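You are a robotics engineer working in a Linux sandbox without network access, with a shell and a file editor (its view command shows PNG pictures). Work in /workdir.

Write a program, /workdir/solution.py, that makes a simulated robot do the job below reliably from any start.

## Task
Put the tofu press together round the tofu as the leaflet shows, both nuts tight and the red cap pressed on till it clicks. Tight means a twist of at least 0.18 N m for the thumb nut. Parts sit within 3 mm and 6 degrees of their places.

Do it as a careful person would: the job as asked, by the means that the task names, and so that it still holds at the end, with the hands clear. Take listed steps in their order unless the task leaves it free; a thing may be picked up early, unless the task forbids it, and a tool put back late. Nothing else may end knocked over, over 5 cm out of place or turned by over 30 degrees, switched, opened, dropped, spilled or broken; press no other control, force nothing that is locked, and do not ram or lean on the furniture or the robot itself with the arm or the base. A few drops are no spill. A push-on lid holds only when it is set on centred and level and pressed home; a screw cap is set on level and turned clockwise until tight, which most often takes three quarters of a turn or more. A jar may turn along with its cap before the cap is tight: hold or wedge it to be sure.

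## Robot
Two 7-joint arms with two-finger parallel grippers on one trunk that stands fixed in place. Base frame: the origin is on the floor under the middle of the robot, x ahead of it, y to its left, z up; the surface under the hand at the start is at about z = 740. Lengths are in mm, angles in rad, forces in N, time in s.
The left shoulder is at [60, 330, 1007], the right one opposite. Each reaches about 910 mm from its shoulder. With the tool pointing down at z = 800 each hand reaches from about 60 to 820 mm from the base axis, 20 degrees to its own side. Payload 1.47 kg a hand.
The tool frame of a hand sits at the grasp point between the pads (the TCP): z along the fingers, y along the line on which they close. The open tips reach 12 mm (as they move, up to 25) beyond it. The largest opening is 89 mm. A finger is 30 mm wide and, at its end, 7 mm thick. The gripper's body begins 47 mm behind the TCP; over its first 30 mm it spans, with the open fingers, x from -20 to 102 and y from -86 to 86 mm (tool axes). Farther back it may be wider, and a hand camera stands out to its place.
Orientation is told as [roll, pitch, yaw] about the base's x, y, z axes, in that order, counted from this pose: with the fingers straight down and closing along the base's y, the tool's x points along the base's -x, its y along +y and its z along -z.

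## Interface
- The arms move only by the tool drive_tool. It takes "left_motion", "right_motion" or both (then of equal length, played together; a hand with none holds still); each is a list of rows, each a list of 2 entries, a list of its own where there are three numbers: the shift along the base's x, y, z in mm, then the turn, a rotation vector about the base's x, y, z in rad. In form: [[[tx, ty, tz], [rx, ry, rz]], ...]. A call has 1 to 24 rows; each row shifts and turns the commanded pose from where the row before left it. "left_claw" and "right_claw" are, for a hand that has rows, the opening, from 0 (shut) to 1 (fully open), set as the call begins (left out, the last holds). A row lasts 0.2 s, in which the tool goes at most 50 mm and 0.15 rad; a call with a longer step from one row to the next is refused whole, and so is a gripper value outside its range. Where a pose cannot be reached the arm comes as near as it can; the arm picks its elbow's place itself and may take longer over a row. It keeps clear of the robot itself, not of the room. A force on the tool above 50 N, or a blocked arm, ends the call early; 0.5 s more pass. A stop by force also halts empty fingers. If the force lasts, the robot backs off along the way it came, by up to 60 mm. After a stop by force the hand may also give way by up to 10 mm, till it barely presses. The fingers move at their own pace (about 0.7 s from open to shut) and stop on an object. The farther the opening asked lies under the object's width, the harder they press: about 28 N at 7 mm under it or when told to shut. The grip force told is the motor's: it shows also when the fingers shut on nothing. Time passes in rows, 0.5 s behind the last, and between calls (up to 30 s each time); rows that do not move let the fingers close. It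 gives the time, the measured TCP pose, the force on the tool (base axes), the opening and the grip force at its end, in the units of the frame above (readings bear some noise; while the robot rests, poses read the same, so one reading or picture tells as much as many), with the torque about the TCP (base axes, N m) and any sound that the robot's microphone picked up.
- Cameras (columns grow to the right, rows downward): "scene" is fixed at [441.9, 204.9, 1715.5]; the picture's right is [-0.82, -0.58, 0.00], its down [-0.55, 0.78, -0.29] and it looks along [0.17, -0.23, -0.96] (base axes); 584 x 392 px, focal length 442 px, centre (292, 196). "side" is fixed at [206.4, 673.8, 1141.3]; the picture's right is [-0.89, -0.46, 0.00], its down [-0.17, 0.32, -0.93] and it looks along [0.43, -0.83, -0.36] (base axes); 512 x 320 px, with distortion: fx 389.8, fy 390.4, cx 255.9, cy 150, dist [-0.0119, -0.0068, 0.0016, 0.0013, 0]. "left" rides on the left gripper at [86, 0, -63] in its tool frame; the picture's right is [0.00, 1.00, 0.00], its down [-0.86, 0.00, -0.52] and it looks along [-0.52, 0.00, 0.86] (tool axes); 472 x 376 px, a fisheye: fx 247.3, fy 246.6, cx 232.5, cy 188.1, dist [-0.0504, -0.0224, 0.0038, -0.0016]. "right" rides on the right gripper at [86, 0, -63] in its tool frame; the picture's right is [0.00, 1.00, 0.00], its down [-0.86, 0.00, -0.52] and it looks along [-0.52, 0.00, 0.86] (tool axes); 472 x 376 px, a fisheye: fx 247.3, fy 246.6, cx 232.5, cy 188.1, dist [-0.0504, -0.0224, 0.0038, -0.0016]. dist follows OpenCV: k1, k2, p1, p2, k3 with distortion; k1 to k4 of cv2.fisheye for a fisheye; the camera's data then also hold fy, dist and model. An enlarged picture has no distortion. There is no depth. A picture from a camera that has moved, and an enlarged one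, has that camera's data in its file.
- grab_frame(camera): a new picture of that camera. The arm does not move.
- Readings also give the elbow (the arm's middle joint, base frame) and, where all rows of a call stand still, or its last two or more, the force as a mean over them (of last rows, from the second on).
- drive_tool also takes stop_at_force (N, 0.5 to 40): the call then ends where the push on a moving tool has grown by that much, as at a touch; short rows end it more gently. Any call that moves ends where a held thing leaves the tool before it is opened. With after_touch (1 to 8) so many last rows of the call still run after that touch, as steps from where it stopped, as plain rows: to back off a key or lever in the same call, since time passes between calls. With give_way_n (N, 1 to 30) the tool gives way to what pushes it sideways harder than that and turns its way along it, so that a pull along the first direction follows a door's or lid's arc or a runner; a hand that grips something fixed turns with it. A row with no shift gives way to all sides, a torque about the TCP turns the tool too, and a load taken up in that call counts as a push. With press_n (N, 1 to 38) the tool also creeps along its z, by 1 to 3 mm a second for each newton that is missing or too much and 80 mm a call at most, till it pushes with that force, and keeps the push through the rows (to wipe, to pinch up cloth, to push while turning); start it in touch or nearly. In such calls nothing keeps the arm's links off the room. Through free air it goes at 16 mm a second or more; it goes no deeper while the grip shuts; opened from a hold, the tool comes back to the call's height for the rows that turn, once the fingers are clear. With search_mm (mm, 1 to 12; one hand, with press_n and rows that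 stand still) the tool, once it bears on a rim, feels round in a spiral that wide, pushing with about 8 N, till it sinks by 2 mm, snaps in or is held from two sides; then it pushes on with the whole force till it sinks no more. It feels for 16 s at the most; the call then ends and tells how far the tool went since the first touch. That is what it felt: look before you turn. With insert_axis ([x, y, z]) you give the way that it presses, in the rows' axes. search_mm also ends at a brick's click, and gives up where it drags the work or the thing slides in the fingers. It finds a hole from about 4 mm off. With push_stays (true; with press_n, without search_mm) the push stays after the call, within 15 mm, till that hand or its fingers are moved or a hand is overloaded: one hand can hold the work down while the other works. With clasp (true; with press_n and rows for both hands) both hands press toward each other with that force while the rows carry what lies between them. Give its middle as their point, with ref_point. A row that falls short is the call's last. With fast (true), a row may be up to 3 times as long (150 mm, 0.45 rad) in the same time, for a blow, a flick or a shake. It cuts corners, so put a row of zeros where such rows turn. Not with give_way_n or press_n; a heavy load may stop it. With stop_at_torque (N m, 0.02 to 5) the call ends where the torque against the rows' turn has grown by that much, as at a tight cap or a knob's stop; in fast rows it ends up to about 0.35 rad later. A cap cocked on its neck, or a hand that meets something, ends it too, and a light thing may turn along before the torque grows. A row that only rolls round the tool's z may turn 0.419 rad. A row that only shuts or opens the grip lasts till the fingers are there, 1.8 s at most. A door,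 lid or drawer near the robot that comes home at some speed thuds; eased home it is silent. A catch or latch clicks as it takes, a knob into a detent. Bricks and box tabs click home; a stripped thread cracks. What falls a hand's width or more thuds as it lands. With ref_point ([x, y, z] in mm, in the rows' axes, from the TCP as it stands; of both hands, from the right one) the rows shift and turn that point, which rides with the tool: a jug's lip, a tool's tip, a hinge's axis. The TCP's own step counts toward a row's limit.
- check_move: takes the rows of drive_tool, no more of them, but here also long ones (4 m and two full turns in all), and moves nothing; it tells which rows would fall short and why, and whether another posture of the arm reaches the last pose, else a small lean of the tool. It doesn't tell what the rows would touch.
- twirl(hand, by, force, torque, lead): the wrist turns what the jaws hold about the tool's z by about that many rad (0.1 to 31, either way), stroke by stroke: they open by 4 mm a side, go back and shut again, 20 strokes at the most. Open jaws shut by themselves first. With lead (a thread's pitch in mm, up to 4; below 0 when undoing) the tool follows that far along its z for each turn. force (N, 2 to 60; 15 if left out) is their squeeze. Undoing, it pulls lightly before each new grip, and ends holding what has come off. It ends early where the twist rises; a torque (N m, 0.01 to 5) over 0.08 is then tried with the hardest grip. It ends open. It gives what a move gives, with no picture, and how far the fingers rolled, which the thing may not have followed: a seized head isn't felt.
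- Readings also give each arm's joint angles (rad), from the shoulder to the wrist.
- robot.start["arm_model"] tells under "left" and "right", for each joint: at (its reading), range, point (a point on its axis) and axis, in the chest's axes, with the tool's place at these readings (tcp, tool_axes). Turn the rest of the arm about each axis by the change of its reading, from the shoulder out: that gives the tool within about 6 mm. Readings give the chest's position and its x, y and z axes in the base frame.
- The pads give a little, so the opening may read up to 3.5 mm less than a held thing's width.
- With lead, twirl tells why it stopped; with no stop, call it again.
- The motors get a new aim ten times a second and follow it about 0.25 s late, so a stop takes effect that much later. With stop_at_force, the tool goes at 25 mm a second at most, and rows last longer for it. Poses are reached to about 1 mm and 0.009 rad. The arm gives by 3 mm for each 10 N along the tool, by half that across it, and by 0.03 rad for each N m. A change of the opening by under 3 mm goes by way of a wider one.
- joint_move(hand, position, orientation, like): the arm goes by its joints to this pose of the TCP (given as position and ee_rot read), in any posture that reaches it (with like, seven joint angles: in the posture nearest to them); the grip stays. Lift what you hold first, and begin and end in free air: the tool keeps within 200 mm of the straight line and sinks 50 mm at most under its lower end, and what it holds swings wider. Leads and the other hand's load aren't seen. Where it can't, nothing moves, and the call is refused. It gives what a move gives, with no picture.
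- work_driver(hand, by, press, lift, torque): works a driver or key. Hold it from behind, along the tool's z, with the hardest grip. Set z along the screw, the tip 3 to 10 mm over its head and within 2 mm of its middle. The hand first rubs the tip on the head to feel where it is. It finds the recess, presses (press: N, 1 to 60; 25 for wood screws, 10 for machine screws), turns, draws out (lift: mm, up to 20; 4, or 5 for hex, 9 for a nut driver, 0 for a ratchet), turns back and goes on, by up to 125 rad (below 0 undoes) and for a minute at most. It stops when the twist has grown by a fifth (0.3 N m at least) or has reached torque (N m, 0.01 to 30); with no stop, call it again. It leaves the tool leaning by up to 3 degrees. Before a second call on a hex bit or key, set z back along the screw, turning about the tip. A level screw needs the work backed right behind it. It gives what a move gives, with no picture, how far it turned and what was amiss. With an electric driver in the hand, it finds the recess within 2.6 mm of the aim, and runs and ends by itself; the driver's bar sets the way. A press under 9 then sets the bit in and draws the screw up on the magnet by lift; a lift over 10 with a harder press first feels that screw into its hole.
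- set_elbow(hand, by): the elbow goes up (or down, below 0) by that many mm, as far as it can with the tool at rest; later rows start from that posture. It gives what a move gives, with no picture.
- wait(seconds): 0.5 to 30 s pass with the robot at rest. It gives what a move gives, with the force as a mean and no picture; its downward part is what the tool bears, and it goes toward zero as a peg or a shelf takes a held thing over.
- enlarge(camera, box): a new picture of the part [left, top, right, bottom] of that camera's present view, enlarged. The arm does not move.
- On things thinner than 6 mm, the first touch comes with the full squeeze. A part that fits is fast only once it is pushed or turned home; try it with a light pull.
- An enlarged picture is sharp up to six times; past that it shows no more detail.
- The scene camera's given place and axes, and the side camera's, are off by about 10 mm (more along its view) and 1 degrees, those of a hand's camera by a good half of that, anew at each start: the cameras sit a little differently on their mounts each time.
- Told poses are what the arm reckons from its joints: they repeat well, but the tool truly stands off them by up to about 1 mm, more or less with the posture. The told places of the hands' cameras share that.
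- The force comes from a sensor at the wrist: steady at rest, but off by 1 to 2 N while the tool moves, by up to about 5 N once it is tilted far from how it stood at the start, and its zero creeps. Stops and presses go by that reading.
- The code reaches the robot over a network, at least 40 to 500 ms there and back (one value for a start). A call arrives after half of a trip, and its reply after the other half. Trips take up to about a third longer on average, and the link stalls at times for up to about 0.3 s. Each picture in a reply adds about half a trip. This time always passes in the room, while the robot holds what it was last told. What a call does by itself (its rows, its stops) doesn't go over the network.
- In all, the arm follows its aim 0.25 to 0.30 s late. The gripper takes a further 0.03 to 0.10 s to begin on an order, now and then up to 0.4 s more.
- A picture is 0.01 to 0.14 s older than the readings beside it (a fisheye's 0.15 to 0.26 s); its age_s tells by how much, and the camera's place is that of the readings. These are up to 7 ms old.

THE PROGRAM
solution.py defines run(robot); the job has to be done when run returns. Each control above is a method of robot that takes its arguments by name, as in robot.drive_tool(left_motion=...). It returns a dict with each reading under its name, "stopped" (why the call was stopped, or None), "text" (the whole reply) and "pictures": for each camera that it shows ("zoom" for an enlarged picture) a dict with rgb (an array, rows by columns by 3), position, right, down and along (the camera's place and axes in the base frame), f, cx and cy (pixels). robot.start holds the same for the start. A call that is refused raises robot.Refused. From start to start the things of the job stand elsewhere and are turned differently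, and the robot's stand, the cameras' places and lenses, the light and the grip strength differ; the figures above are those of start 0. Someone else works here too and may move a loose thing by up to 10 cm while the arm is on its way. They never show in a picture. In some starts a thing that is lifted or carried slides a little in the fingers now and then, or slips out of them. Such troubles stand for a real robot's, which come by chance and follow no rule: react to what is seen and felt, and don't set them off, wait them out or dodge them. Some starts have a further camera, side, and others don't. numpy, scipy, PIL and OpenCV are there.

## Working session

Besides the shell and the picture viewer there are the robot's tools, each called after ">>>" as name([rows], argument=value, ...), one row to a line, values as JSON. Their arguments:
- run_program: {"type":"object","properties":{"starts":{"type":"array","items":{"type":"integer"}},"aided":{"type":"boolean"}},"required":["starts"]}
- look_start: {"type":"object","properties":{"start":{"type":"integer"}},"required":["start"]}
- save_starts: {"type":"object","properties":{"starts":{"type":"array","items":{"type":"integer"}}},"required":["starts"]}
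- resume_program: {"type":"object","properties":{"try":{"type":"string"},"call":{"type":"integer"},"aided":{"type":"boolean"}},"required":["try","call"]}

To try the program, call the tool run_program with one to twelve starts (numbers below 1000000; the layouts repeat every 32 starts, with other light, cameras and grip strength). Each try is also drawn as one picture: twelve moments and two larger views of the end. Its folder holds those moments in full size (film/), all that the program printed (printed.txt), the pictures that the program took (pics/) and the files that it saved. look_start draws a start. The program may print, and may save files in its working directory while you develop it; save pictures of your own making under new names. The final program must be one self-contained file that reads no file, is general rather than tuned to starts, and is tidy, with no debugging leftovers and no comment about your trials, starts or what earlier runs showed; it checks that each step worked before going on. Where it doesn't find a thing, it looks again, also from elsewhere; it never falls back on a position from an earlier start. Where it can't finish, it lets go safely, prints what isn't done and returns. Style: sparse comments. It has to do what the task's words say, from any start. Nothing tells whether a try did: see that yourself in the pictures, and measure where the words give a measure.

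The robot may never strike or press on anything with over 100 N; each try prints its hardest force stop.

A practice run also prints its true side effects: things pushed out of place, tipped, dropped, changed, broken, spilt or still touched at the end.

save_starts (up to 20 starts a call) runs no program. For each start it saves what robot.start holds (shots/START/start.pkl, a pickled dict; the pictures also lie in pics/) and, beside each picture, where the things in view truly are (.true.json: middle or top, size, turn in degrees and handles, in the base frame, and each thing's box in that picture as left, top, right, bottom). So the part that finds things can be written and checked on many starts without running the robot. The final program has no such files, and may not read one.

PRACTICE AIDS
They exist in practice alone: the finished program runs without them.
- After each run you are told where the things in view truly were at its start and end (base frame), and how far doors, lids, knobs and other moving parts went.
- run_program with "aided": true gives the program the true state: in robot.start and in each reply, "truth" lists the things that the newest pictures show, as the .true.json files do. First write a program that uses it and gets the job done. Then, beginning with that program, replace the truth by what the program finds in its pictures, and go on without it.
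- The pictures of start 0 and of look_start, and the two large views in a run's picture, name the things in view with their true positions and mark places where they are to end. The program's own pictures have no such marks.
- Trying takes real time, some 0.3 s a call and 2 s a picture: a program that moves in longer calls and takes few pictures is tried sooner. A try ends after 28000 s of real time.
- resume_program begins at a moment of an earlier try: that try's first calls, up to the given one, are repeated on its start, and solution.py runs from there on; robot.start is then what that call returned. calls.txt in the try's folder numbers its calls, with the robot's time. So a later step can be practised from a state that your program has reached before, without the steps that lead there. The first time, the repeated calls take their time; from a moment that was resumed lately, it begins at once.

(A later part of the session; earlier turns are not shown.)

View /workdir/t/a.png

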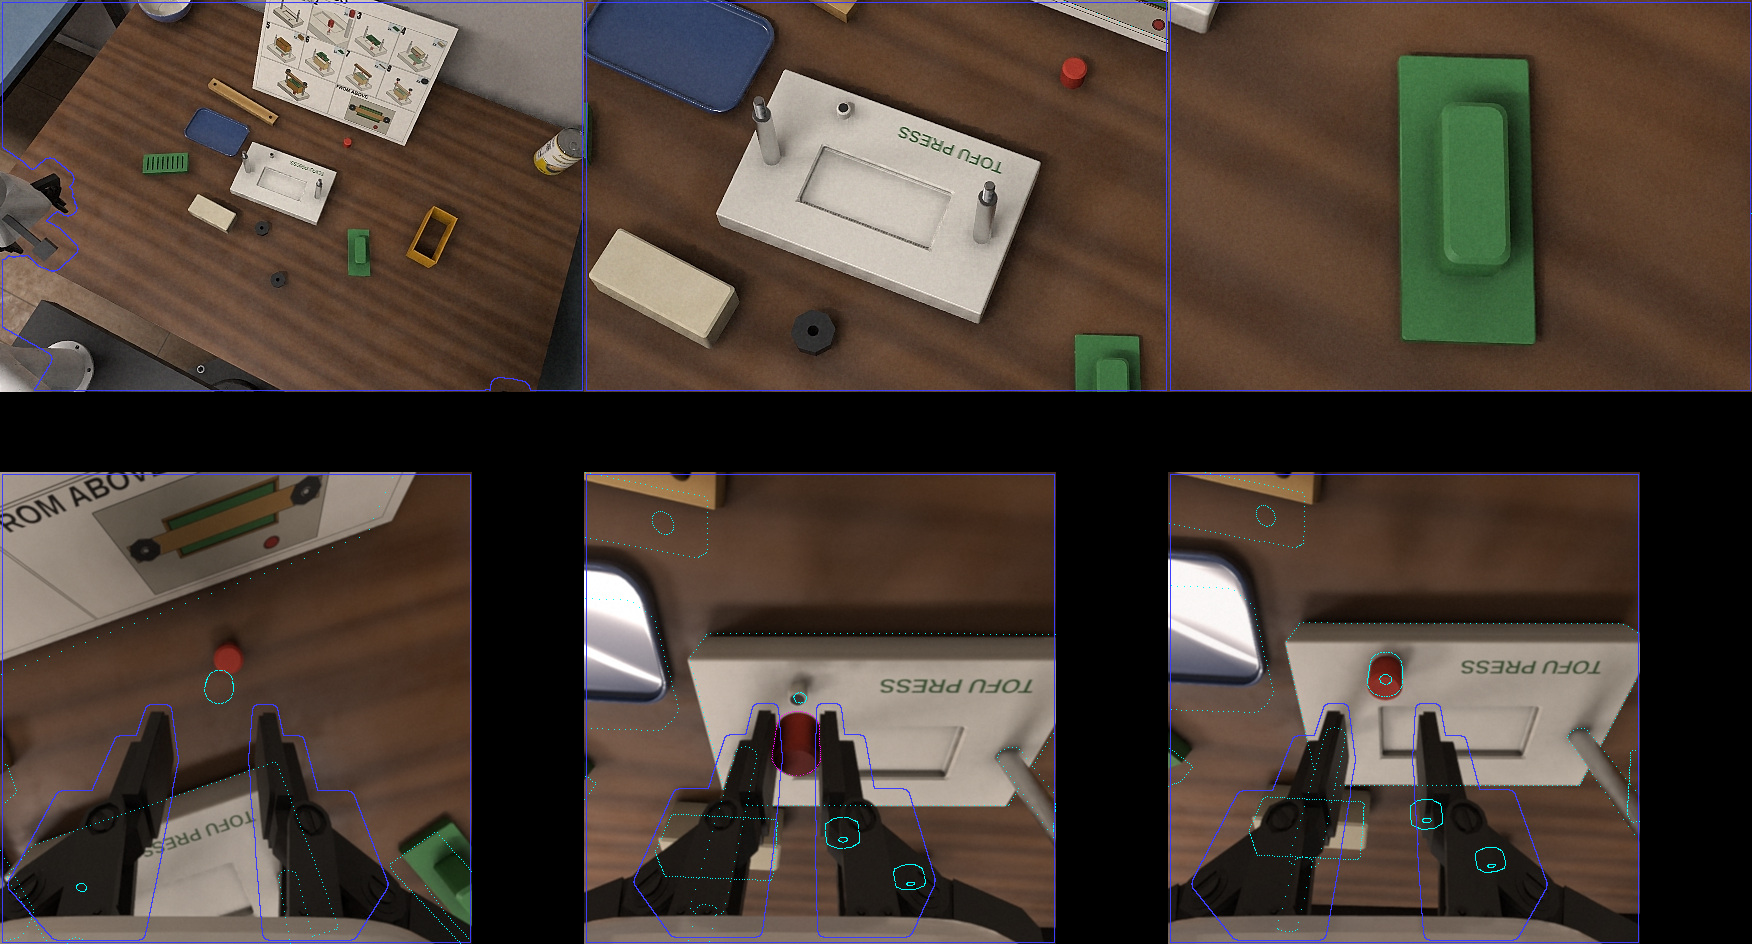

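```bash
cd /workdir && ls -la . src t && wc -l src/* && cat src/0_head.py src/a_geom.py src/b_parts.py
```

```text
.:
total 108
drwxr-xr-x  8 agent agent  4096 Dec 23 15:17 .
drwxr-xr-x 22 root  root   4096 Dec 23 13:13 ..
-rwxr-xr-x  1 agent agent   137 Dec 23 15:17 build.sh
-rw-r--r--  1 agent agent  1640 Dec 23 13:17 lib0.py
-rw-r--r--  1 agent agent   558 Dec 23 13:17 mont.py
drwxr-xr-x  2 agent agent  4096 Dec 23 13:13 pics
drwxr-xr-x 13 agent agent  4096 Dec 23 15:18 runs
drwxr-xr-x 34 agent agent  4096 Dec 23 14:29 shots
-rw-r--r--  1 agent agent 62252 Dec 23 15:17 solution.py
drwxr-xr-x  2 agent agent  4096 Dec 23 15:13 src
drwxr-xr-x  3 agent agent  4096 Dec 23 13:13 start0
drwxr-xr-x  2 agent agent  4096 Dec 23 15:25 t

src:
total 84
drwxr-xr-x 2 agent agent  4096 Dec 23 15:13 .
drwxr-xr-x 8 agent agent  4096 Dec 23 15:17 ..
-rw-r--r-- 1 agent agent   493 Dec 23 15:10 0_head.py
-rw-r--r-- 1 agent agent  4278 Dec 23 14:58 a_geom.py
-rw-r--r-- 1 agent agent  5258 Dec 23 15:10 b_parts.py
-rw-r--r-- 1 agent agent 11009 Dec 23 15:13 c_vision.py
-rw-r--r-- 1 agent agent  7593 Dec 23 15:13 d_arm.py
-rw-r--r-- 1 agent agent  6482 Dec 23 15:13 e_table.py
-rw-r--r-- 1 agent agent  8691 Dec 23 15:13 f_plan.py
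-rw-r--r-- 1 agent agent 13660 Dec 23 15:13 g_job.py

t:
total 5564
drwxr-xr-x 2 agent agent    4096 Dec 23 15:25 .
drwxr-xr-x 8 agent agent    4096 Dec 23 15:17 ..
-rw-r--r-- 1 agent agent 1801959 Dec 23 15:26 a.png
-rw-r--r-- 1 agent agent    3513 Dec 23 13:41 arm0.py
-rw-r--r-- 1 agent agent 3799665 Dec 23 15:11 b.png
-rw-r--r-- 1 agent agent     682 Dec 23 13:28 cal0.pkl
-rw-r--r-- 1 agent agent     293 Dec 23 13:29 cal1.pkl
-rw-r--r-- 1 agent agent    1972 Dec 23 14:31 col.py
-rw-r--r-- 1 agent agent     389 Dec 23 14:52 data.py
-rw-r--r-- 1 agent agent    4788 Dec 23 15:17 debug.py
-rw-r--r-- 1 agent agent    1973 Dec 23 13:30 grip.py
-rw-r--r-- 1 agent agent     209 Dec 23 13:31 head.py
-rw-r--r-- 1 agent agent     849 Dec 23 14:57 lib.py
-rw-r--r-- 1 agent agent     578 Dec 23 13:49 m4.py
-rw-r--r-- 1 agent agent    4445 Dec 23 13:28 meas.py
-rw-r--r-- 1 agent agent    2597 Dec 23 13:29 meas2.py
-rw-r--r-- 1 agent agent    1447 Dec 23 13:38 meas3.py
-rw-r--r-- 1 agent agent    2694 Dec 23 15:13 mock.py
-rw-r--r-- 1 agent agent     907 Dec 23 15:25 show.py
-rw-r--r-- 1 agent agent     821 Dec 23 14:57 v1.py
-rw-r--r-- 1 agent agent    2148 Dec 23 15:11 v2.py
-rw-r--r-- 1 agent agent     507 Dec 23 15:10 v3.py
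-rw-r--r-- 1 agent agent     605 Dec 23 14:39 wall.py
   23 src/0_head.py
  127 src/a_geom.py
  117 src/b_parts.py
  222 src/c_vision.py
  169 src/d_arm.py
  135 src/e_table.py
  152 src/f_plan.py
  309 src/g_job.py
 1254 total
"""Puts the tofu press together as its leaflet shows: cap, grid, tofu, mould, plate, bar, two nuts."""

import functools
import itertools
import math
from dataclasses import dataclass

import cv2
import numpy as np
from numpy.linalg import norm
from scipy.optimize import least_squares
from scipy.spatial.transform import Rotation

PI = math.pi
DEG = PI / 180
UP = np.array([0.0, 0.0, 1.0])
TABLE = 740.0


class Setback(Exception):
    """A step did not work out; it may be tried again."""


# ---------------------------------------------------------------- geometry

def frame(xyz=(0, 0, 0), rotvec=(0, 0, 0)):
    T = np.eye(4)
    T[:3, :3] = cv2.Rodrigues(np.array(rotvec, float))[0]
    T[:3, 3] = xyz
    return T


def flat(x, y, z, yaw=0.0):
    return frame((x, y, z), (0, 0, yaw))


def inv(T):
    out = np.eye(4)
    out[:3, :3] = T[:3, :3].T
    out[:3, 3] = -T[:3, :3].T @ T[:3, 3]
    return out


def apply(T, points):
    return np.asarray(points, float) @ T[:3, :3].T + T[:3, 3]


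def shifted(T, by):
    out = T.copy()
    out[:3, 3] += by
    return out


def raised(T, dz):
    return shifted(T, (0, 0, dz))


def turn_of(T):
    return Rotation.from_matrix(T[:3, :3]).as_rotvec()


def yaw_of(T):
    return math.atan2(T[1, 0], T[0, 0])


def wrap(angle, period=2 * PI):
    return (angle + period / 2) % period - period / 2


def unit(v):
    return v / np.maximum(norm(v, axis=-1, keepdims=True), 1e-9)


def rect(length, width, x=0.0, y=0.0, cut=0.0):
    a, b = length / 2, width / 2
    if cut:
        half = np.array([(a, cut - b), (a, b - cut), (a - cut, b), (cut - a, b)])
    else:
        half = np.array([(a, -b), (a, b)])
    return np.vstack([half, -half]) + (x, y)


def disc(diameter, x=0.0, y=0.0, sides=32):
    t = (np.arange(sides) + 0.5) * 2 * PI / sides
    return np.c_[np.cos(t), np.sin(t)] * diameter / 2 / math.cos(PI / sides) + (x, y)


class Shape:
    """Convex solids, and points on the edges by which a camera can follow them."""

    def __init__(self, step=2.5):
        self.step = step
        self.solids, self.corners = [], []
        self.edges = np.zeros((0, 13))

    def edge(self, a, b, n1, n2, crease):
        count = max(1, int(norm(b - a) / self.step + 0.37))
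        points = a + np.outer((np.arange(count) + 0.5) / count, b - a)
        rest = np.tile(np.r_[unit(b - a), n1, n2, crease], (count, 1))
        self.edges = np.vstack([self.edges, np.c_[points, rest]])

    def solid(self, *levels, crease=False, outline=True, opaque=True):
        """A solid through (outline, height) levels, from the bottom up."""
        rings = [np.c_[ring, np.full(len(ring), z)] for ring, z in levels]
        count = len(rings[0])
        faces = [np.tile(-UP, (count, 1))]
        faces += [unit(np.cross(np.roll(a, -1, 0) - a, b - a)) for a, b in zip(rings, rings[1:])]
        faces += [np.tile(UP, (count, 1))]
        for k, ring in enumerate(rings if outline else []):
            for i in range(count):
                self.edge(ring[i], ring[(i + 1) % count], faces[k][i], faces[k + 1][i], crease)
                if k + 1 < len(rings):
                    self.edge(ring[i], rings[k + 1][i], faces[k + 1][i - 1], faces[k + 1][i], False)
        if opaque:
            normals = np.vstack([-UP, *faces[1:-1], UP])
            through = np.vstack([rings[0][0], *rings[:-1], rings[-1][0]])
            self.solids.append((normals, (normals * through).sum(1)))
        if outline:
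            self.corners.append(np.vstack(rings))
        return self

    def prism(self, ring, bottom, top, **options):
        return self.solid((ring, bottom), (ring, top), **options)

    def mark(self, ring, z, facing=1):
        """The rim of a hole in a level face."""
        ring = np.c_[ring, np.full(len(ring), z)]
        for a, b in zip(ring, np.roll(ring, -1, 0)):
            self.edge(a, b, UP * facing, UP * facing, True)
        return self

    def hides(self, points, eye, grow):
        hidden = np.zeros(len(points), bool)
        for normals, offsets in self.solids:
            room = offsets + grow - points @ normals.T
            rate = (eye - points) @ normals.T
            rate[np.abs(rate) < 1e-9] = 1e-9
            t = room / rate
            enter = np.maximum(np.where(rate < 0, t, 0).max(1), 0)
            leave = np.minimum(np.where(rate > 0, t, 1).min(1), 1)
            hidden |= enter < leave
        return hidden

    def facing(self, eye):
        """Indices of the edge points that show from the eye."""
        e = self.edges
        ray = unit(eye - e[:, :3])
        a, b = (ray * e[:, 6:9]).sum(1), (ray * e[:, 9:12]).sum(1)
        index = np.flatnonzero((a * b < 0) | ((np.minimum(a, b) > 0.1) & (e[:, 12] > 0)))
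        return index[~self.hides(e[index, :3], eye, -0.05)]


class Boxes:
    """Boxes (x0, x1, y0, y1, z0, z1) that stand for a body when clearances are reckoned."""

    def __init__(self, *boxes):
        limits = np.array(boxes, float).reshape(-1, 3, 2)
        self.middle, self.half = limits.mean(2), (limits[..., 1] - limits[..., 0]) / 2
        self.corners = np.array([list(itertools.product(*box)) for box in limits])
        self.points = np.vstack([np.linspace(a, b, int(norm(b - a) / 7) + 2) for box in self.corners
                                 for a, b in itertools.combinations(box, 2) if (a != b).sum() == 1])
        self.radius = norm(self.points, axis=1).max()

    def distance(self, points):
        out = np.abs(points[:, None] - self.middle) - self.half
        return (norm(np.maximum(out, 0), axis=2) + np.minimum(out.max(2), 0)).min()

    def gap(self, other, relative):
        """Distance to another body that stands at the given pose relative to this one."""
        far = self.distance(relative[None, :3, 3]) - other.radius
        if far > 30:
            return far
        return min(self.distance(apply(relative, other.points)),
                   other.distance(apply(inv(relative), self.corners.reshape(-1, 3))))


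# ---------------------------------------------------------------- the things

# A tone is log(red / green), log(blue / green), log(green).
# A colour is a tone less that of the table's wood, with its tolerance.
WOOD = 0.29, -0.29, 4.2
WHITE = (-0.28, 0.235, 0.9), (0.06, 0.06, 0.5)
CREAM = (-0.235, 0.115, 0.7), (0.05, 0.05, 0.5)
PAPER = (-0.28, 0.21, 1.0), (0.09, 0.10, 0.30)
GREEN = (-0.78, -0.21, 0.2), (0.22, 0.18, 1.0)
ORANGE = (0.08, -1.0, -0.2), (0.15, 0.36, 1.0)
TAN = (-0.02, -0.23, 0.4), (0.07, 0.08, 0.50)
GREY = (-0.29, 0.26, -0.6), (0.09, 0.10, 0.45)
RED = (0.66, 0.05, -0.3), (0.22, 0.20, 1.0)
BLUE = (-0.47, 0.59, -0.1), (0.15, 0.14, 0.8)

POSTS = (-88.0, 8.0), (88.0, 8.0)
RECESS = 0.0, 8.0
SPOUT = 50.2, -48.1
STUD_TOP = 135.0
PITCH = 1.25


def block(length, width, bottom, top, bevel):
    narrow, full = rect(length - 2 * bevel, width - 2 * bevel, cut=0.3 * bevel), rect(length, width, cut=bevel)
    return (narrow, bottom), (full, bottom + bevel), (full, top - bevel), (narrow, top)


def centred(length, width, bottom, top, x=0.0, y=0.0):
    return x - length / 2, x + length / 2, y - width / 2, y + width / 2, bottom, top


def base_shape():
    shape = Shape(4).solid(*block(219.8, 134.8, 0, 30, 1.1)).mark(disc(7, *SPOUT), 40)
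    for post in POSTS:
        shape.prism(disc(14, *post, 16), 30, 111).prism(disc(8, *post, 16), 111, STUD_TOP)
    return shape


def grid_shape():
    shape = Shape().prism(rect(108, 49), 0, 16)
    for slot in range(8):
        shape.mark(rect(3, 34, 12 * slot - 42), 16)
    return shape


def mould_shape():
    shape = Shape().prism(rect(117, 58), 0, 58, crease=True, opaque=False).mark(rect(112, 53), 58)
    for side in (-1, 1):
        shape.prism(rect(117, 2.5, 0, 27.75 * side), 0, 58, outline=False)
        shape.prism(rect(2.5, 58, 57.25 * side, 0), 0, 58, outline=False)
    return shape


def plate_shape():
    handle = rect(60, 24, cut=3)
    return Shape().prism(rect(108, 49), 0, 8).solid((handle, 7), (handle, 32), (rect(56, 20, cut=2), 34))


@dataclass(eq=False)
class Kind:
    name: str
    colour: tuple
    shape: Shape
    body: Boxes
    period: float = PI
    width: float = 0.0      # where the fingers take it
    squeeze: float = 7.0    # how far under that width they are told to shut
    grip: float = 0.0       # height of the finger tips over its foot
    slide: float = 0.0      # how far from its middle they may take it
    lean: float = 0.0


BASE = Kind("base", WHITE, base_shape(),
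            Boxes(centred(220, 135, 0, 30), centred(10, 10, 30, 40, *SPOUT),
                  *(centred(13, 13, 30, 111, *post) for post in POSTS),
                  *(centred(8, 8, 111, STUD_TOP, *post) for post in POSTS)), period=2 * PI)
GRID = Kind("grid", GREEN, grid_shape(), Boxes(centred(108, 49, 0, 16)), width=49, grip=7.5, slide=24)
TOFU = Kind("tofu", CREAM, Shape().solid(*block(104, 45, 0, 36, 2)), Boxes(centred(104, 45, 0, 36)),
            width=45, squeeze=2, grip=10, slide=8)
MOULD = Kind("mould", ORANGE, mould_shape(), Boxes(centred(117, 58, 0, 58)), width=58, squeeze=6, grip=33, slide=24)
PLATE = Kind("plate", GREEN, plate_shape(), Boxes(centred(108, 49, 0, 8), centred(60, 24, 8, 34)),
             width=24, grip=16, slide=12)
BAR = Kind("bar", TAN, Shape().prism(rect(205.8, 25.6), 0, 16).mark(disc(9.4, -88), 16).mark(disc(9.4, 88), 16),
           Boxes(centred(206, 26, 0, 16)), width=26, grip=3, slide=48)
NUT = Kind("nut", GREY, Shape(1).prism(disc(31.4, sides=8), 6, 18).prism(disc(18, sides=16), 0, 6, outline=False)
           .mark(disc(8.5), 18), Boxes(centred(31, 31, 0, 18)), period=PI / 4, width=31.4, grip=6)
CAP = Kind("cap", RED, Shape(1).solid((disc(20), 0), (disc(20), 18), (disc(16), 20)),
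           Boxes(centred(19, 19, 0, 20)), period=PI / 16, width=20, grip=5)
DISH = Kind("dish", BLUE, Shape(4).prism(rect(150, 95, cut=11), 0, 10), Boxes(centred(150, 95, 0, 10)))
LEAFLET = Kind("leaflet", PAPER, Shape(10).prism(rect(297, 420, 148.5), -3, 0),
               Boxes((0, 297, -210, 210, -60, 0)), period=2 * PI, lean=-62 * DEG)
```

```bash
cd /workdir && cat src/c_vision.py
```

```text
# ---------------------------------------------------------------- vision

def tones(image):
    log = np.log(np.asarray(image, np.float32) + 6)
    return np.dstack([log[..., 0] - log[..., 1], log[..., 2] - log[..., 1], log[..., 1]])


def usual_tone(tone, near, spread):
    alike = tone[norm((tone - near)[..., :2], axis=2) < spread]
    return np.median(alike, axis=0) if len(alike) else np.array(near)


class Camera:
    def __init__(self, robot, name, box=(0, 0, 1, 1)):
        self.robot, self.name = robot, name
        first = robot.start["pictures"][name]["rgb"]
        self.size = np.tile(first.shape[1::-1], 2)
        self.box = self.size * box
        self.wood = usual_tone(tones(first), usual_tone(tones(first), WOOD, 0.2), 0.1)
        self.correction, self.calibrated = np.eye(4), False

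    def look(self, box=None):
        box = np.clip(self.box if box is None else box, 0, self.size).astype(int).tolist()
        return View(self.robot.enlarge(camera=self.name, box=box)["pictures"]["zoom"], self)


class View:
    """A picture without distortion, and the pose of the camera that took it."""

    def __init__(self, picture, camera):
        self.image = cv2.GaussianBlur(np.asarray(picture["rgb"], np.float32), (0, 0), 0.8)
        axes = Rotation.from_matrix(np.c_[picture["right"], picture["down"], picture["along"]])
        self.told = frame(picture["position"], axes.as_rotvec())
        self.pose = self.told @ camera.correction
        self.focal = picture["f"]
        self.centre = np.array([picture["cx"], picture["cy"]]) - 0.5
        self.clear = np.pad(np.ones(np.array(self.image.shape[:2]) - 4, np.uint8), 2)
        self.grain = 2 + 1.5 * np.median(norm(self.image[:, 2:] - self.image[:, :-2], axis=2))
        tone = tones(self.image)
        self.tone = tone - np.r_[camera.wood[:2], usual_tone(tone, camera.wood, 0.15)[2]].astype(np.float32)

    def project(self, pose, points):
        q = apply(inv(self.pose) @ pose, points)
        return q[:, :2] / np.maximum(q[:, 2:], 5) * self.focal + self.centre

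    def on_level(self, pixel, z):
        ray = self.pose[:3, :3] @ np.r_[(pixel - self.centre) / self.focal, 1]
        return self.pose[:3, 3] + ray * (z - self.pose[2, 3]) / min(ray[2], -0.05)

    def scale(self, point):
        """Pixels to the millimetre at a point."""
        return self.focal / max(apply(inv(self.pose), point)[2], 40)

    def shows(self, pixels):
        return sample(self.clear, pixels[None], cv2.INTER_NEAREST)[0] > 0 if len(pixels) else np.zeros(0, bool)

    def cover(self, pose, solids, grow):
        """Leaves out of account what these convex solids hide."""
        for corners in solids:
            if apply(inv(self.pose) @ pose, corners)[:, 2].min() > 5:
                hull = cv2.convexHull(self.project(pose, corners).round().astype(np.int32))
                cv2.fillConvexPoly(self.clear, hull, 0)
                cv2.polylines(self.clear, [hull], True, 0, 1 + int(2 * grow * self.scale(apply(pose, corners[0]))))

    def likeness(self, colour):
        return np.clip(2 - norm((self.tone - colour[0]) / colour[1], axis=2), 0, 1).astype(np.float32)


def sample(image, pixels, how=cv2.INTER_CUBIC):
    return cv2.remap(image, pixels.astype(np.float32), None, how)


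def match(view, alike, kind, pose, turns, reach):
    """Turns and shifts a thing's silhouette to where it covers its colour best. Gives score and pose."""
    middle = np.vstack(kind.shape.corners).mean(0)
    place = apply(pose, middle)
    size = norm(np.vstack(kind.shape.corners) - middle, axis=1).max() * view.scale(place)
    zoom, half, room = 36 / size, 56, int(reach * 36 / size) + 2
    origin = view.project(pose, [middle])[0]
    to_patch = np.c_[np.eye(2) * zoom, half + room - origin * zoom]
    patch = cv2.warpAffine((2 * alike - 1) * view.clear, to_patch, (2 * (half + room) + 1,) * 2)
    if kind in (MOULD, DISH):
        patch = cv2.morphologyEx(patch, cv2.MORPH_CLOSE, np.ones((27, 27)))
    best = -1.0, pose
    for turn in turns:
        turned = flat(*place, turn) @ flat(*-place) @ pose
        inside = np.zeros((2 * half + 1,) * 2, np.uint8)
        for corners in kind.shape.corners:
            outline = ((view.project(turned, corners) - origin) * zoom + half) * 16
            cv2.fillConvexPoly(inside, cv2.convexHull(outline.astype(np.int32)), 1, shift=4)
        around = cv2.dilate(inside, np.ones((11, 11))) - inside
        kernel = (inside / max(inside.sum(), 1) - around / max(around.sum(), 1)) / 2
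        _, score, _, at = cv2.minMaxLoc(cv2.matchTemplate(patch, kernel.astype(np.float32), cv2.TM_CCORR))
        if score > best[0]:
            best = score, shifted(turned, view.on_level(origin + (np.array(at) - room) / zoom, place[2]) - place)
    return best


def spot(view, kind, rest):
    """Where a thing that lies as in the pose rest may be in the picture: (score, pose), the best first."""
    alike = view.likeness(kind.colour)
    corners = apply(rest, np.vstack(kind.shape.corners))
    middle, extent = corners.mean(0), np.sort(np.ptp(corners[:, :2], axis=0))
    blobs = cv2.morphologyEx((alike > 0.5) * view.clear, cv2.MORPH_OPEN, np.ones((2, 2)))
    step = min(0.2, 0.8 * extent[0] / extent[1])
    found = []
    for left, top, width, height, area in cv2.connectedComponentsWithStats(blobs)[2][1:]:
        place = view.on_level(np.array([left + width / 2, top + height / 2]), middle[2])
        scale = view.scale(place)
        if area < 0.1 * extent.prod() * scale ** 2:
            continue
        reach = extent[1] * scale
        seeds = [np.linspace(start, start + span, 2 * int(1 + span / reach / 1.6) + 1)[1::2]
                 for start, span in ((left, width), (top, height))]
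        for seed in itertools.product(*seeds) if len(seeds[0]) * len(seeds[1]) < 20 else []:
            place = view.on_level(np.array(seed), middle[2])
            if 200 < place[0] < 1150 and abs(place[1]) < 800:
                pose = shifted(rest, place - middle)
                score, pose = match(view, alike, kind, pose, np.arange(0, kind.period, step), reach)
                if score > 0.25:
                    found.append(match(view, alike, kind, pose, np.arange(-4, 5) * 0.04, reach / 4))
    return sorted(found, key=lambda item: -item[0])


def edge_offsets(view, shape, pose, reach, blockers=()):
    """For the edge points in sight: place, way across the edge, how far that way the picture has it, and if at all."""
    eye = apply(inv(pose), view.pose[:3, 3])
    edges = shape.edges[shape.facing(eye)]
    edges = edges[view.shows(view.project(pose, edges[:, :3]))]
    for other, at in blockers:
        into = inv(at) @ pose
        edges = edges[~other.hides(apply(into, edges[:, :3]), apply(into, eye), 0.8)]
    points, along = edges[:, :3], edges[:, 3:6]
    across = unit(np.cross(points - eye, along))
    if not len(points):
        return points, across, np.zeros(0), np.zeros(0, bool)
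    pixels = view.project(pose, points)
    sideways = view.project(pose, points + across) - pixels
    onward = unit(view.project(pose, points + along) - pixels)[:, None]
    normal = onward[..., ::-1] * (-0.8, 0.8)
    steps = np.linspace(-1, 1, 41)
    spans = np.maximum(reach, 2.5 / norm(sideways, axis=1))
    line = pixels[:, None] + sideways[:, None] * np.outer(spans, steps)[..., None]
    contrast = norm(sum(sample(view.image, line + k * onward + normal) - sample(view.image, line + k * onward - normal)
                        for k in (-1.5, 0, 1.5)), axis=2) / 3
    before, here, after = contrast[:, :-2], contrast[:, 1:-1], contrast[:, 2:]
    peaks = (here >= before) & (here > after) & (here > view.grain)
    best = np.arange(len(points)), (peaks * np.sqrt(here) * np.exp(-steps[1:-1] ** 2)).argmax(1)
    bend = np.minimum(before[best] - 2 * here[best] + after[best], -1e-6)
    offsets = spans * (steps[1:-1][best[1]] + 0.025 * np.clip((before[best] - after[best]) / bend, -1, 1))
    return points, across, offsets, peaks[best]


def slopes(pose, points, across):
    """How the offsets change with a shift and a turn in the frame that the pose is given in."""
    across = across @ pose[:3, :3].T
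    return np.c_[across, np.cross(apply(pose, points), across)]


def solve(rows, offsets, doubt, so_far, noise):
    """A least-squares step that passes over outliers and minds how much each unknown is in doubt."""
    prior = 2 / np.square(doubt)
    step = np.zeros(len(prior))
    for _ in range(6):
        weighted = rows / (1 + ((offsets - rows @ step) / noise) ** 2)[:, None] ** 2
        step = np.linalg.solve(weighted.T @ rows + np.diag(prior), weighted.T @ offsets - prior * so_far)
    return step


# How much in doubt the shifts (mm) and turns (rad) of a thing are.
LYING = 20, 20, 0.5, 0.002, 0.002, 0.5
LOOSE = 20, 20, 10, 0.02, 0.02, 0.5
AFAR = 20, 20, 0.01, 0.002, 0.002, 0.5
GRIPPED = 6, 0.5, 6, 0.01, 0.1, 0.02
PINCHED = 0.3, 0.3, 3, 0.005, 0.005, 0.005


def refine(view, shape, pose, doubt, pivot, blockers):
    moved = np.zeros(6)
    for span in np.geomspace(5, 1, 8):
        points, across, offsets, seen = edge_offsets(view, shape, pose, span, blockers)
        if seen.sum() < 25:
            return 0.0, pose
        step = solve(slopes(inv(pivot) @ pose, points, across)[seen], offsets[seen], doubt, moved, 0.4 * span)
        pose = pivot @ frame(step[:3], step[3:]) @ inv(pivot) @ pose
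        moved += step
    return np.mean(seen & (np.abs(offsets) < 0.3 + 0.5 / view.scale(pose[:3, 3]))), pose


def fit(view, shape, guesses, doubt=LYING, pivot=None, blockers=()):
    """Lays a shape's edges on those in the picture. Gives the share of them that agree, and the pose."""
    nudges = [n for n, d in zip(np.diag([7, 7, 7, 0.1, 0.1, 0.1]), doubt) if d > 0.7 * n.max()]
    best = 0.0, guesses[0]
    for nudge in [np.zeros(6), *nudges, *(-n for n in nudges)]:
        for guess in guesses:
            about = frame(guess[:3, 3]) if pivot is None else pivot
            start = about @ frame(nudge[:3], nudge[3:]) @ inv(about) @ guess
            share, pose = refine(view, shape, start, doubt, about, blockers)
            if share > best[0] + 0.02:
                best = share, pose
        if best[0] > 0.93:
            break
    return best


def fit_camera(sightings):
    """How a hand's camera truly sits, and where a thing on the table is, from (view, seen pose) pairs."""
    def unpack(x):
        return frame(x[:3], x[3:6]), flat(x[6], x[7], TABLE, x[8])

    def misses(x):
        correction, pose = unpack(x)
        errors = [inv(pose) @ view.told @ correction @ inv(view.pose) @ seen for view, seen in sightings]
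        return np.r_[x[:3] / 8, x[3:6] / 0.012, np.ravel([(e[:3, 3] / 0.5, turn_of(e) / 0.004) for e in errors])]

    first = sightings[0][1]
    result = least_squares(misses, np.r_[np.zeros(6), first[:2, 3], yaw_of(first)], x_scale="jac", loss="soft_l1")
    if np.abs(result.fun).max() > 8:
        raise Setback("the views of the base do not agree")
    return unpack(result.x)
```

```bash
cd /workdir && cat src/d_arm.py src/e_table.py
```

```text
# ---------------------------------------------------------------- the arms

DOWN = np.diag([-1.0, 1.0, -1.0, 1.0])
STILL = (0, 0, 0), (0, 0, 0)
WIDEST = 88.9
STRETCH = 641.0     # from shoulder to wrist, with some in reserve


def tip(width):
    """How far the fingers reach beyond the TCP at this opening."""
    return math.sqrt(55 ** 2 - (width / 2 - 9) ** 2) - 30


@functools.lru_cache(None)
def hand_bodies(width):
    """The fingers, and the rest of the hand."""
    end, inner = tip(width), width / 2
    finger = [(-16, 16, inner, inner + thick, end - back, end - front)
              for thick, front, back in ((7, 0, 18), (14, 18, 40), (24, 40, 62))]
    knuckle = 60 + 0.3 * width
    return (Boxes(*finger, *((x0, x1, -y1, -y0, z0, z1) for x0, x1, y0, y1, z0, z1 in finger)),
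            Boxes((-8, 8, -knuckle, knuckle, end - 100, end - 62), (-26, 26, -52, 52, -85, -47),
                  (-38, 38, -52, 52, -150, -85), (-56, -30, -17, 17, -122, -78), (74, 110, -17, 17, -96, -57),
                  (30, 80, -7, 7, -130, -85), (-48, 48, -48, 48, -290, -150)))


def swing_and_yaw(pose):
    axis = pose[:3, 2]
    swing = unit(np.cross(-UP, axis)) * math.acos(np.clip(-axis[2], -1, 1))
    return swing, yaw_of(frame(rotvec=-swing) @ pose @ DOWN)


def tool_pose(position, yaw, swing=(0, 0, 0)):
    return frame(position, swing) @ flat(0, 0, 0, yaw) @ DOWN


def rows_between(poses):
    return [(b[:3, 3] - a[:3, 3], turn_of(b @ inv(a))) for a, b in zip(poses, poses[1:])]


class Arm:
    def __init__(self, robot, name):
        self.robot, self.name = robot, name
        self.side = 1 if name == "left" else -1
        self.shoulder = np.add(robot.start["chest position"], robot.start["arm_model"][name]["point"][0])
        self.camera = Camera(robot, name, (0.2, 0.21, 0.8, 0.91))
        self.load = self.held = None    # the thing in the fingers, and its pose in the tool's frame
        self.read(robot.start)

    def read(self, reply):
        def own(key):
            return np.array(reply[f"{self.name}_{key}"], float)
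        self.pose = frame(own("position"), Rotation.from_euler("xyz", own("ee_rot")).as_rotvec()) @ DOWN
        self.force, self.twist, self.elbow = own("wrist_force"), own("moment")[2], own("elbow")
        self.width, self.last_joint = float(own("width")), own("joint angles")[6]

    def bearing(self, point):
        return math.atan2(point[1] - self.shoulder[1], point[0] - self.shoulder[0])

    def winding(self, pose):
        """Roughly how far the last joint is from its lower stop at this pose."""
        return self.side * (swing_and_yaw(pose)[1] - self.bearing(pose[:3, 3])) % (2 * PI)

    def upright(self, position, winding):
        return tool_pose(position, self.bearing(position) + self.side * winding)

    def wrist(self, pose):
        flange, axis = apply(pose, (0, 0, -247)), pose[:3, 2]
        inward = self.shoulder - flange
        return flange + 76 * unit(inward - axis * (inward @ axis))

    def slack(self, pose):
        return STRETCH - norm(self.wrist(pose) - self.shoulder)

    def reaches(self, pose, lift=0.0):
        return min(self.slack(pose), self.slack(raised(pose, lift))) > 0 and 0.3 < self.winding(pose) < 5.8

    def drawn_in(self, pose):
        for _ in range(100):
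            if self.slack(pose) > 0:
                break
            pose = shifted(pose, 3 * unit((self.shoulder - pose[:3, 3]) * (1, 1, 0)))
        return pose

    def course(self, goal, start=None):
        """Poses on the straight way to the goal, turning the way that the last joint allows."""
        winding = self.winding(self.pose if start is None else start)
        if start is None:
            start, winding = self.pose, self.last_joint + PI + wrap(winding - self.last_joint - PI)
        a, b = (np.r_[pose[:3, 3], self.bearing(pose[:3, 3]) + self.side * wound, swing_and_yaw(pose)[0]]
                for pose, wound in ((start, winding), (goal, self.winding(goal))))
        count = max(norm((b - a)[:3]) / 35, norm((b - a)[3:]) / 0.135)
        return [tool_pose(v[:3], v[3], v[4:]) for v in np.linspace(a, b, int(count) + 2)]

    def can_pass(self, *poses):
        way = [self.pose]
        for start, goal in zip((None, *poses), poses):
            way += self.course(goal, start)[:0:-10][::-1]
        try:
            reply = self.robot.check_move(**{f"{self.name}_motion": np.array(rows_between(way)).tolist()})
        except self.robot.Refused:
            return False
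        return not any("fall short" in key for key in reply)

    def drive(self, rows, **options):
        reply = self.robot.drive_tool(**{f"{self.name}_motion": np.array(rows, float).tolist()}, **options)
        self.read(reply)
        stopped = reply["stopped"]
        if stopped and ("left the tool" in stopped or not any(key.startswith("stop_at") for key in options)):
            raise Setback(f"the {self.name} hand was stopped: {stopped.split(';')[0]}")
        return reply

    def follow(self, poses, rest=0):
        rows = []
        for shift, turn in rows_between([self.pose, *poses]):
            count = int(max(norm(shift) / 49, norm(turn) / 0.149)) + 1
            rows += [(shift / count, turn / count)] * count
        rows += [STILL] * rest
        for first in range(0, len(rows), 24):
            self.drive(rows[first:first + 24])

    def trim(self, goal, within=0.4):
        for _ in range(6):
            (shift, turn), = rows_between([self.pose, goal])
            if norm(shift * (1, 1, 0.5)) < within and norm(turn) < within / 100:
                return
            if norm(shift) > 3 or norm(turn) > 0.02:
                self.follow([goal], rest=2)
            else:
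                self.drive([(0.7 * shift, 0.7 * turn), STILL, STILL])
        if norm(goal[:3, 3] - self.pose[:3, 3]) > 2.5:
            raise Setback(f"the {self.name} hand falls short of its aim")

    def feel(self, shift, force, step=1.0):
        """Goes that far, or till it meets this force."""
        count = int(norm(shift) / step) + 1
        for first in range(0, count, 24):
            reply = self.drive([(shift / count, (0, 0, 0))] * min(24, count - first), stop_at_force=force)
            if reply["stopped"]:
                break
        return reply

    def stroke(self, way=1):
        """How far the wrist can still roll clockwise, or the other way."""
        return 2.45 + way * self.side * self.last_joint

    def spin(self, angle, lead=0.0, **options):
        """Rolls the upright hand clockwise. Tells whether it was stopped."""
        count = int(abs(angle) / 0.41) + 1
        row = -UP * lead * angle / count / (2 * PI), -UP * angle / count
        return bool(self.drive([row] * count, **options)["stopped"])

    def grip(self, width):
        self.drive([STILL], **{f"{self.name}_claw": float(np.clip(width / WIDEST, 0, 1))})

    def rise(self, height):
        self.follow([self.drawn_in(raised(self.pose, dz)) for dz in np.linspace(0, height, int(height / 30) + 2)[1:]], 2)

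    def mask(self, view, own):
        """Leaves this arm out of account in a picture."""
        fingers, rest = hand_bodies(round(self.width))
        view.cover(self.pose, fingers.corners, 1.5 if own and self.camera.calibrated else 8)
        if not own:
            view.cover(self.pose, rest.corners, 8)
            cube = np.array(list(itertools.product((-50, 50), repeat=3)))
            joints = self.shoulder, self.elbow, self.wrist(self.pose), apply(self.pose, (0, 0, -247))
            view.cover(np.eye(4), [np.vstack([a + cube, b + cube]) for a, b in zip(joints, joints[1:])], 8)


# ---------------------------------------------------------------- what lies where

@dataclass(eq=False)
class Thing:
    kind: Kind
    seat: np.ndarray = None     # its place on the base
    entry: float = 0.0          # how far over that place it may first touch
    pose: np.ndarray = None
    mounted: bool = False


def differ(kind, a, b):
    """By how many millimetres and radians two poses of a thing differ."""
    change = inv(a) @ b
    return norm(change[:3, 3]), max(abs(wrap(yaw_of(change), kind.period)), math.acos(min(change[2, 2], 1)))


class Table:
    def __init__(self, robot):
        self.arms = Arm(robot, "left"), Arm(robot, "right")
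        self.scene = Camera(robot, "scene")
        self.leaflet, self.base, self.dish = Thing(LEAFLET), Thing(BASE), Thing(DISH)
        self.parts = [Thing(kind, flat(*place, height), entry) for kind, place, height, entry in (
            (CAP, SPOUT, 30, 10), (GRID, RECESS, 24, 6), (TOFU, RECESS, 40, 0), (MOULD, RECESS, 30, 46),
            (PLATE, RECESS, 76, 12), (BAR, RECESS, 111, 24), (NUT, POSTS[0], 127, 8), (NUT, POSTS[1], 127, 8))]

    def standing(self, *without):
        without += tuple(arm.load for arm in self.arms)
        return [thing for thing in (self.leaflet, self.base, self.dish, *self.parts)
                if thing.pose is not None and thing not in without]

    def put(self, thing, pose):
        for part in self.parts:
            if thing is self.base and part.mounted:
                part.pose = pose @ inv(thing.pose) @ part.pose
        thing.pose = pose

    def gap(self, body, pose, *without):
        return min(thing.kind.body.gap(body, inv(thing.pose) @ pose) for thing in self.standing(*without))

    def room(self, arm, pose, width, *without):
        """Free space round hand and forearm. The fingers get by with half as much."""
        fingers, rest = hand_bodies(round(width))
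        wrist = arm.wrist(pose)
        forearm = wrist + np.outer((0, 70, 140), unit(arm.shoulder - wrist))
        return min(2 * self.gap(fingers, pose, *without), self.gap(rest, pose, *without),
                   apply(pose, rest.points)[:, 2].min() - TABLE, wrist[2] - 70 - TABLE,
                   *(t.kind.body.distance(apply(inv(t.pose), forearm)) - 70 for t in self.standing(*without)))

    def look(self, camera, box=None):
        view = camera.look(box)
        for arm in self.arms:
            arm.mask(view, own=arm.camera is camera)
        return view

    def measure(self, view, thing, guesses, doubt=LYING):
        blockers = [(other.kind.shape, other.pose) for other in self.standing(thing, self.dish, self.leaflet)]
        blockers += [(arm.load.kind.shape, arm.pose @ arm.held) for arm in self.arms if arm.load]
        return fit(view, thing.kind.shape, guesses, doubt, blockers=blockers)

    def follow(self, view, thing, least=0.8):
        """Measures a thing anew if it shows about where it was."""
        share, pose = self.measure(view, thing, [thing.pose])
        if share > least:
            self.put(thing, pose)
        return share > least

    def candidates(self, view, thing):
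        taken = [other for other in self.standing(thing, self.dish) if other.kind.colour is thing.kind.colour]
        poses = []
        for score, pose in spot(view, thing.kind, frame((0, 0, TABLE), (0, thing.kind.lean, 0))):
            if score > 0.4 and all(norm(pose[:2, 3] - p[:2, 3]) > 25 for p in poses + [t.pose for t in taken]):
                poses.append(pose)
        if self.dish.pose is not None and thing in self.parts:
            poses = [raised(p, 4 * (DISH.body.distance(apply(inv(self.dish.pose), [p[:3, 3]])) < 3)) for p in poses]
        return poses[:3]

    def identify(self, view, thing, pose, doubt=LYING):
        """The exact pose of a thing that seems to be about there, or None if it is something else."""
        share, pose = self.measure(view, thing, [pose, pose @ flat(0, 0, 0, PI)][:1 + (thing is self.base)], doubt)
        return pose if share > (0.75 if thing is self.base else 0.65) else None

    def find(self, view, thing):
        """Looks for a thing in a hand's picture."""
        if thing.pose is not None and self.follow(view, thing):
            return True
        for pose in self.candidates(view, thing):
            pose = self.identify(view, thing, pose)
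            if pose is not None:
                self.put(thing, pose)
                return True
        return False

    def close_up(self, view, kind, pose):
        pixels = view.project(pose, np.vstack(kind.shape.corners))
        middle, half = (pixels.min(0) + pixels.max(0)) / 2, max(0.6 * np.ptp(pixels, axis=0).max(), 32)
        return self.look(self.scene, np.r_[middle - half, middle + half])

    def survey(self):
        """Brings all that the scene camera shows up to date. Gives the things that it saw."""
        view, seen = self.look(self.scene), []
        for thing in (self.leaflet, self.base, self.dish, *self.parts):
            if thing.mounted or any(thing is arm.load for arm in self.arms):
                continue
            if self.find_from_afar(view, thing):
                seen.append(thing)
            if thing.pose is not None and thing is not self.dish and (thing in seen or thing is self.leaflet):
                view.cover(thing.pose, thing.kind.shape.corners, 2)
        return seen

    def find_from_afar(self, view, thing):
        poses = self.candidates(view, thing)
        for pose in poses if thing.pose is not None else []:
            turn = wrap(yaw_of(pose) - yaw_of(thing.pose), PI)
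            if norm(pose[:2, 3] - thing.pose[:2, 3]) < 14 and (abs(turn) < 0.15 or thing.kind.period < PI):
                return True
        for pose in poses:
            if thing in (self.leaflet, self.dish):
                pose = fit(view, thing.kind.shape, [pose])[1]
            else:
                pose = self.identify(self.close_up(view, thing.kind, pose), thing, pose, AFAR)
            if pose is not None:
                self.put(thing, pose)
                return True
        return False

    def align_scene(self, base):
        """Moves the scene camera, and all that it saw, so that the base is where a hand measured it."""
        view = self.look(self.scene)
        change = base @ inv(self.base.pose)
        self.scene.correction, self.scene.calibrated = inv(view.told) @ change @ view.pose, True
        for thing in self.standing():
            thing.pose = change @ thing.pose
```

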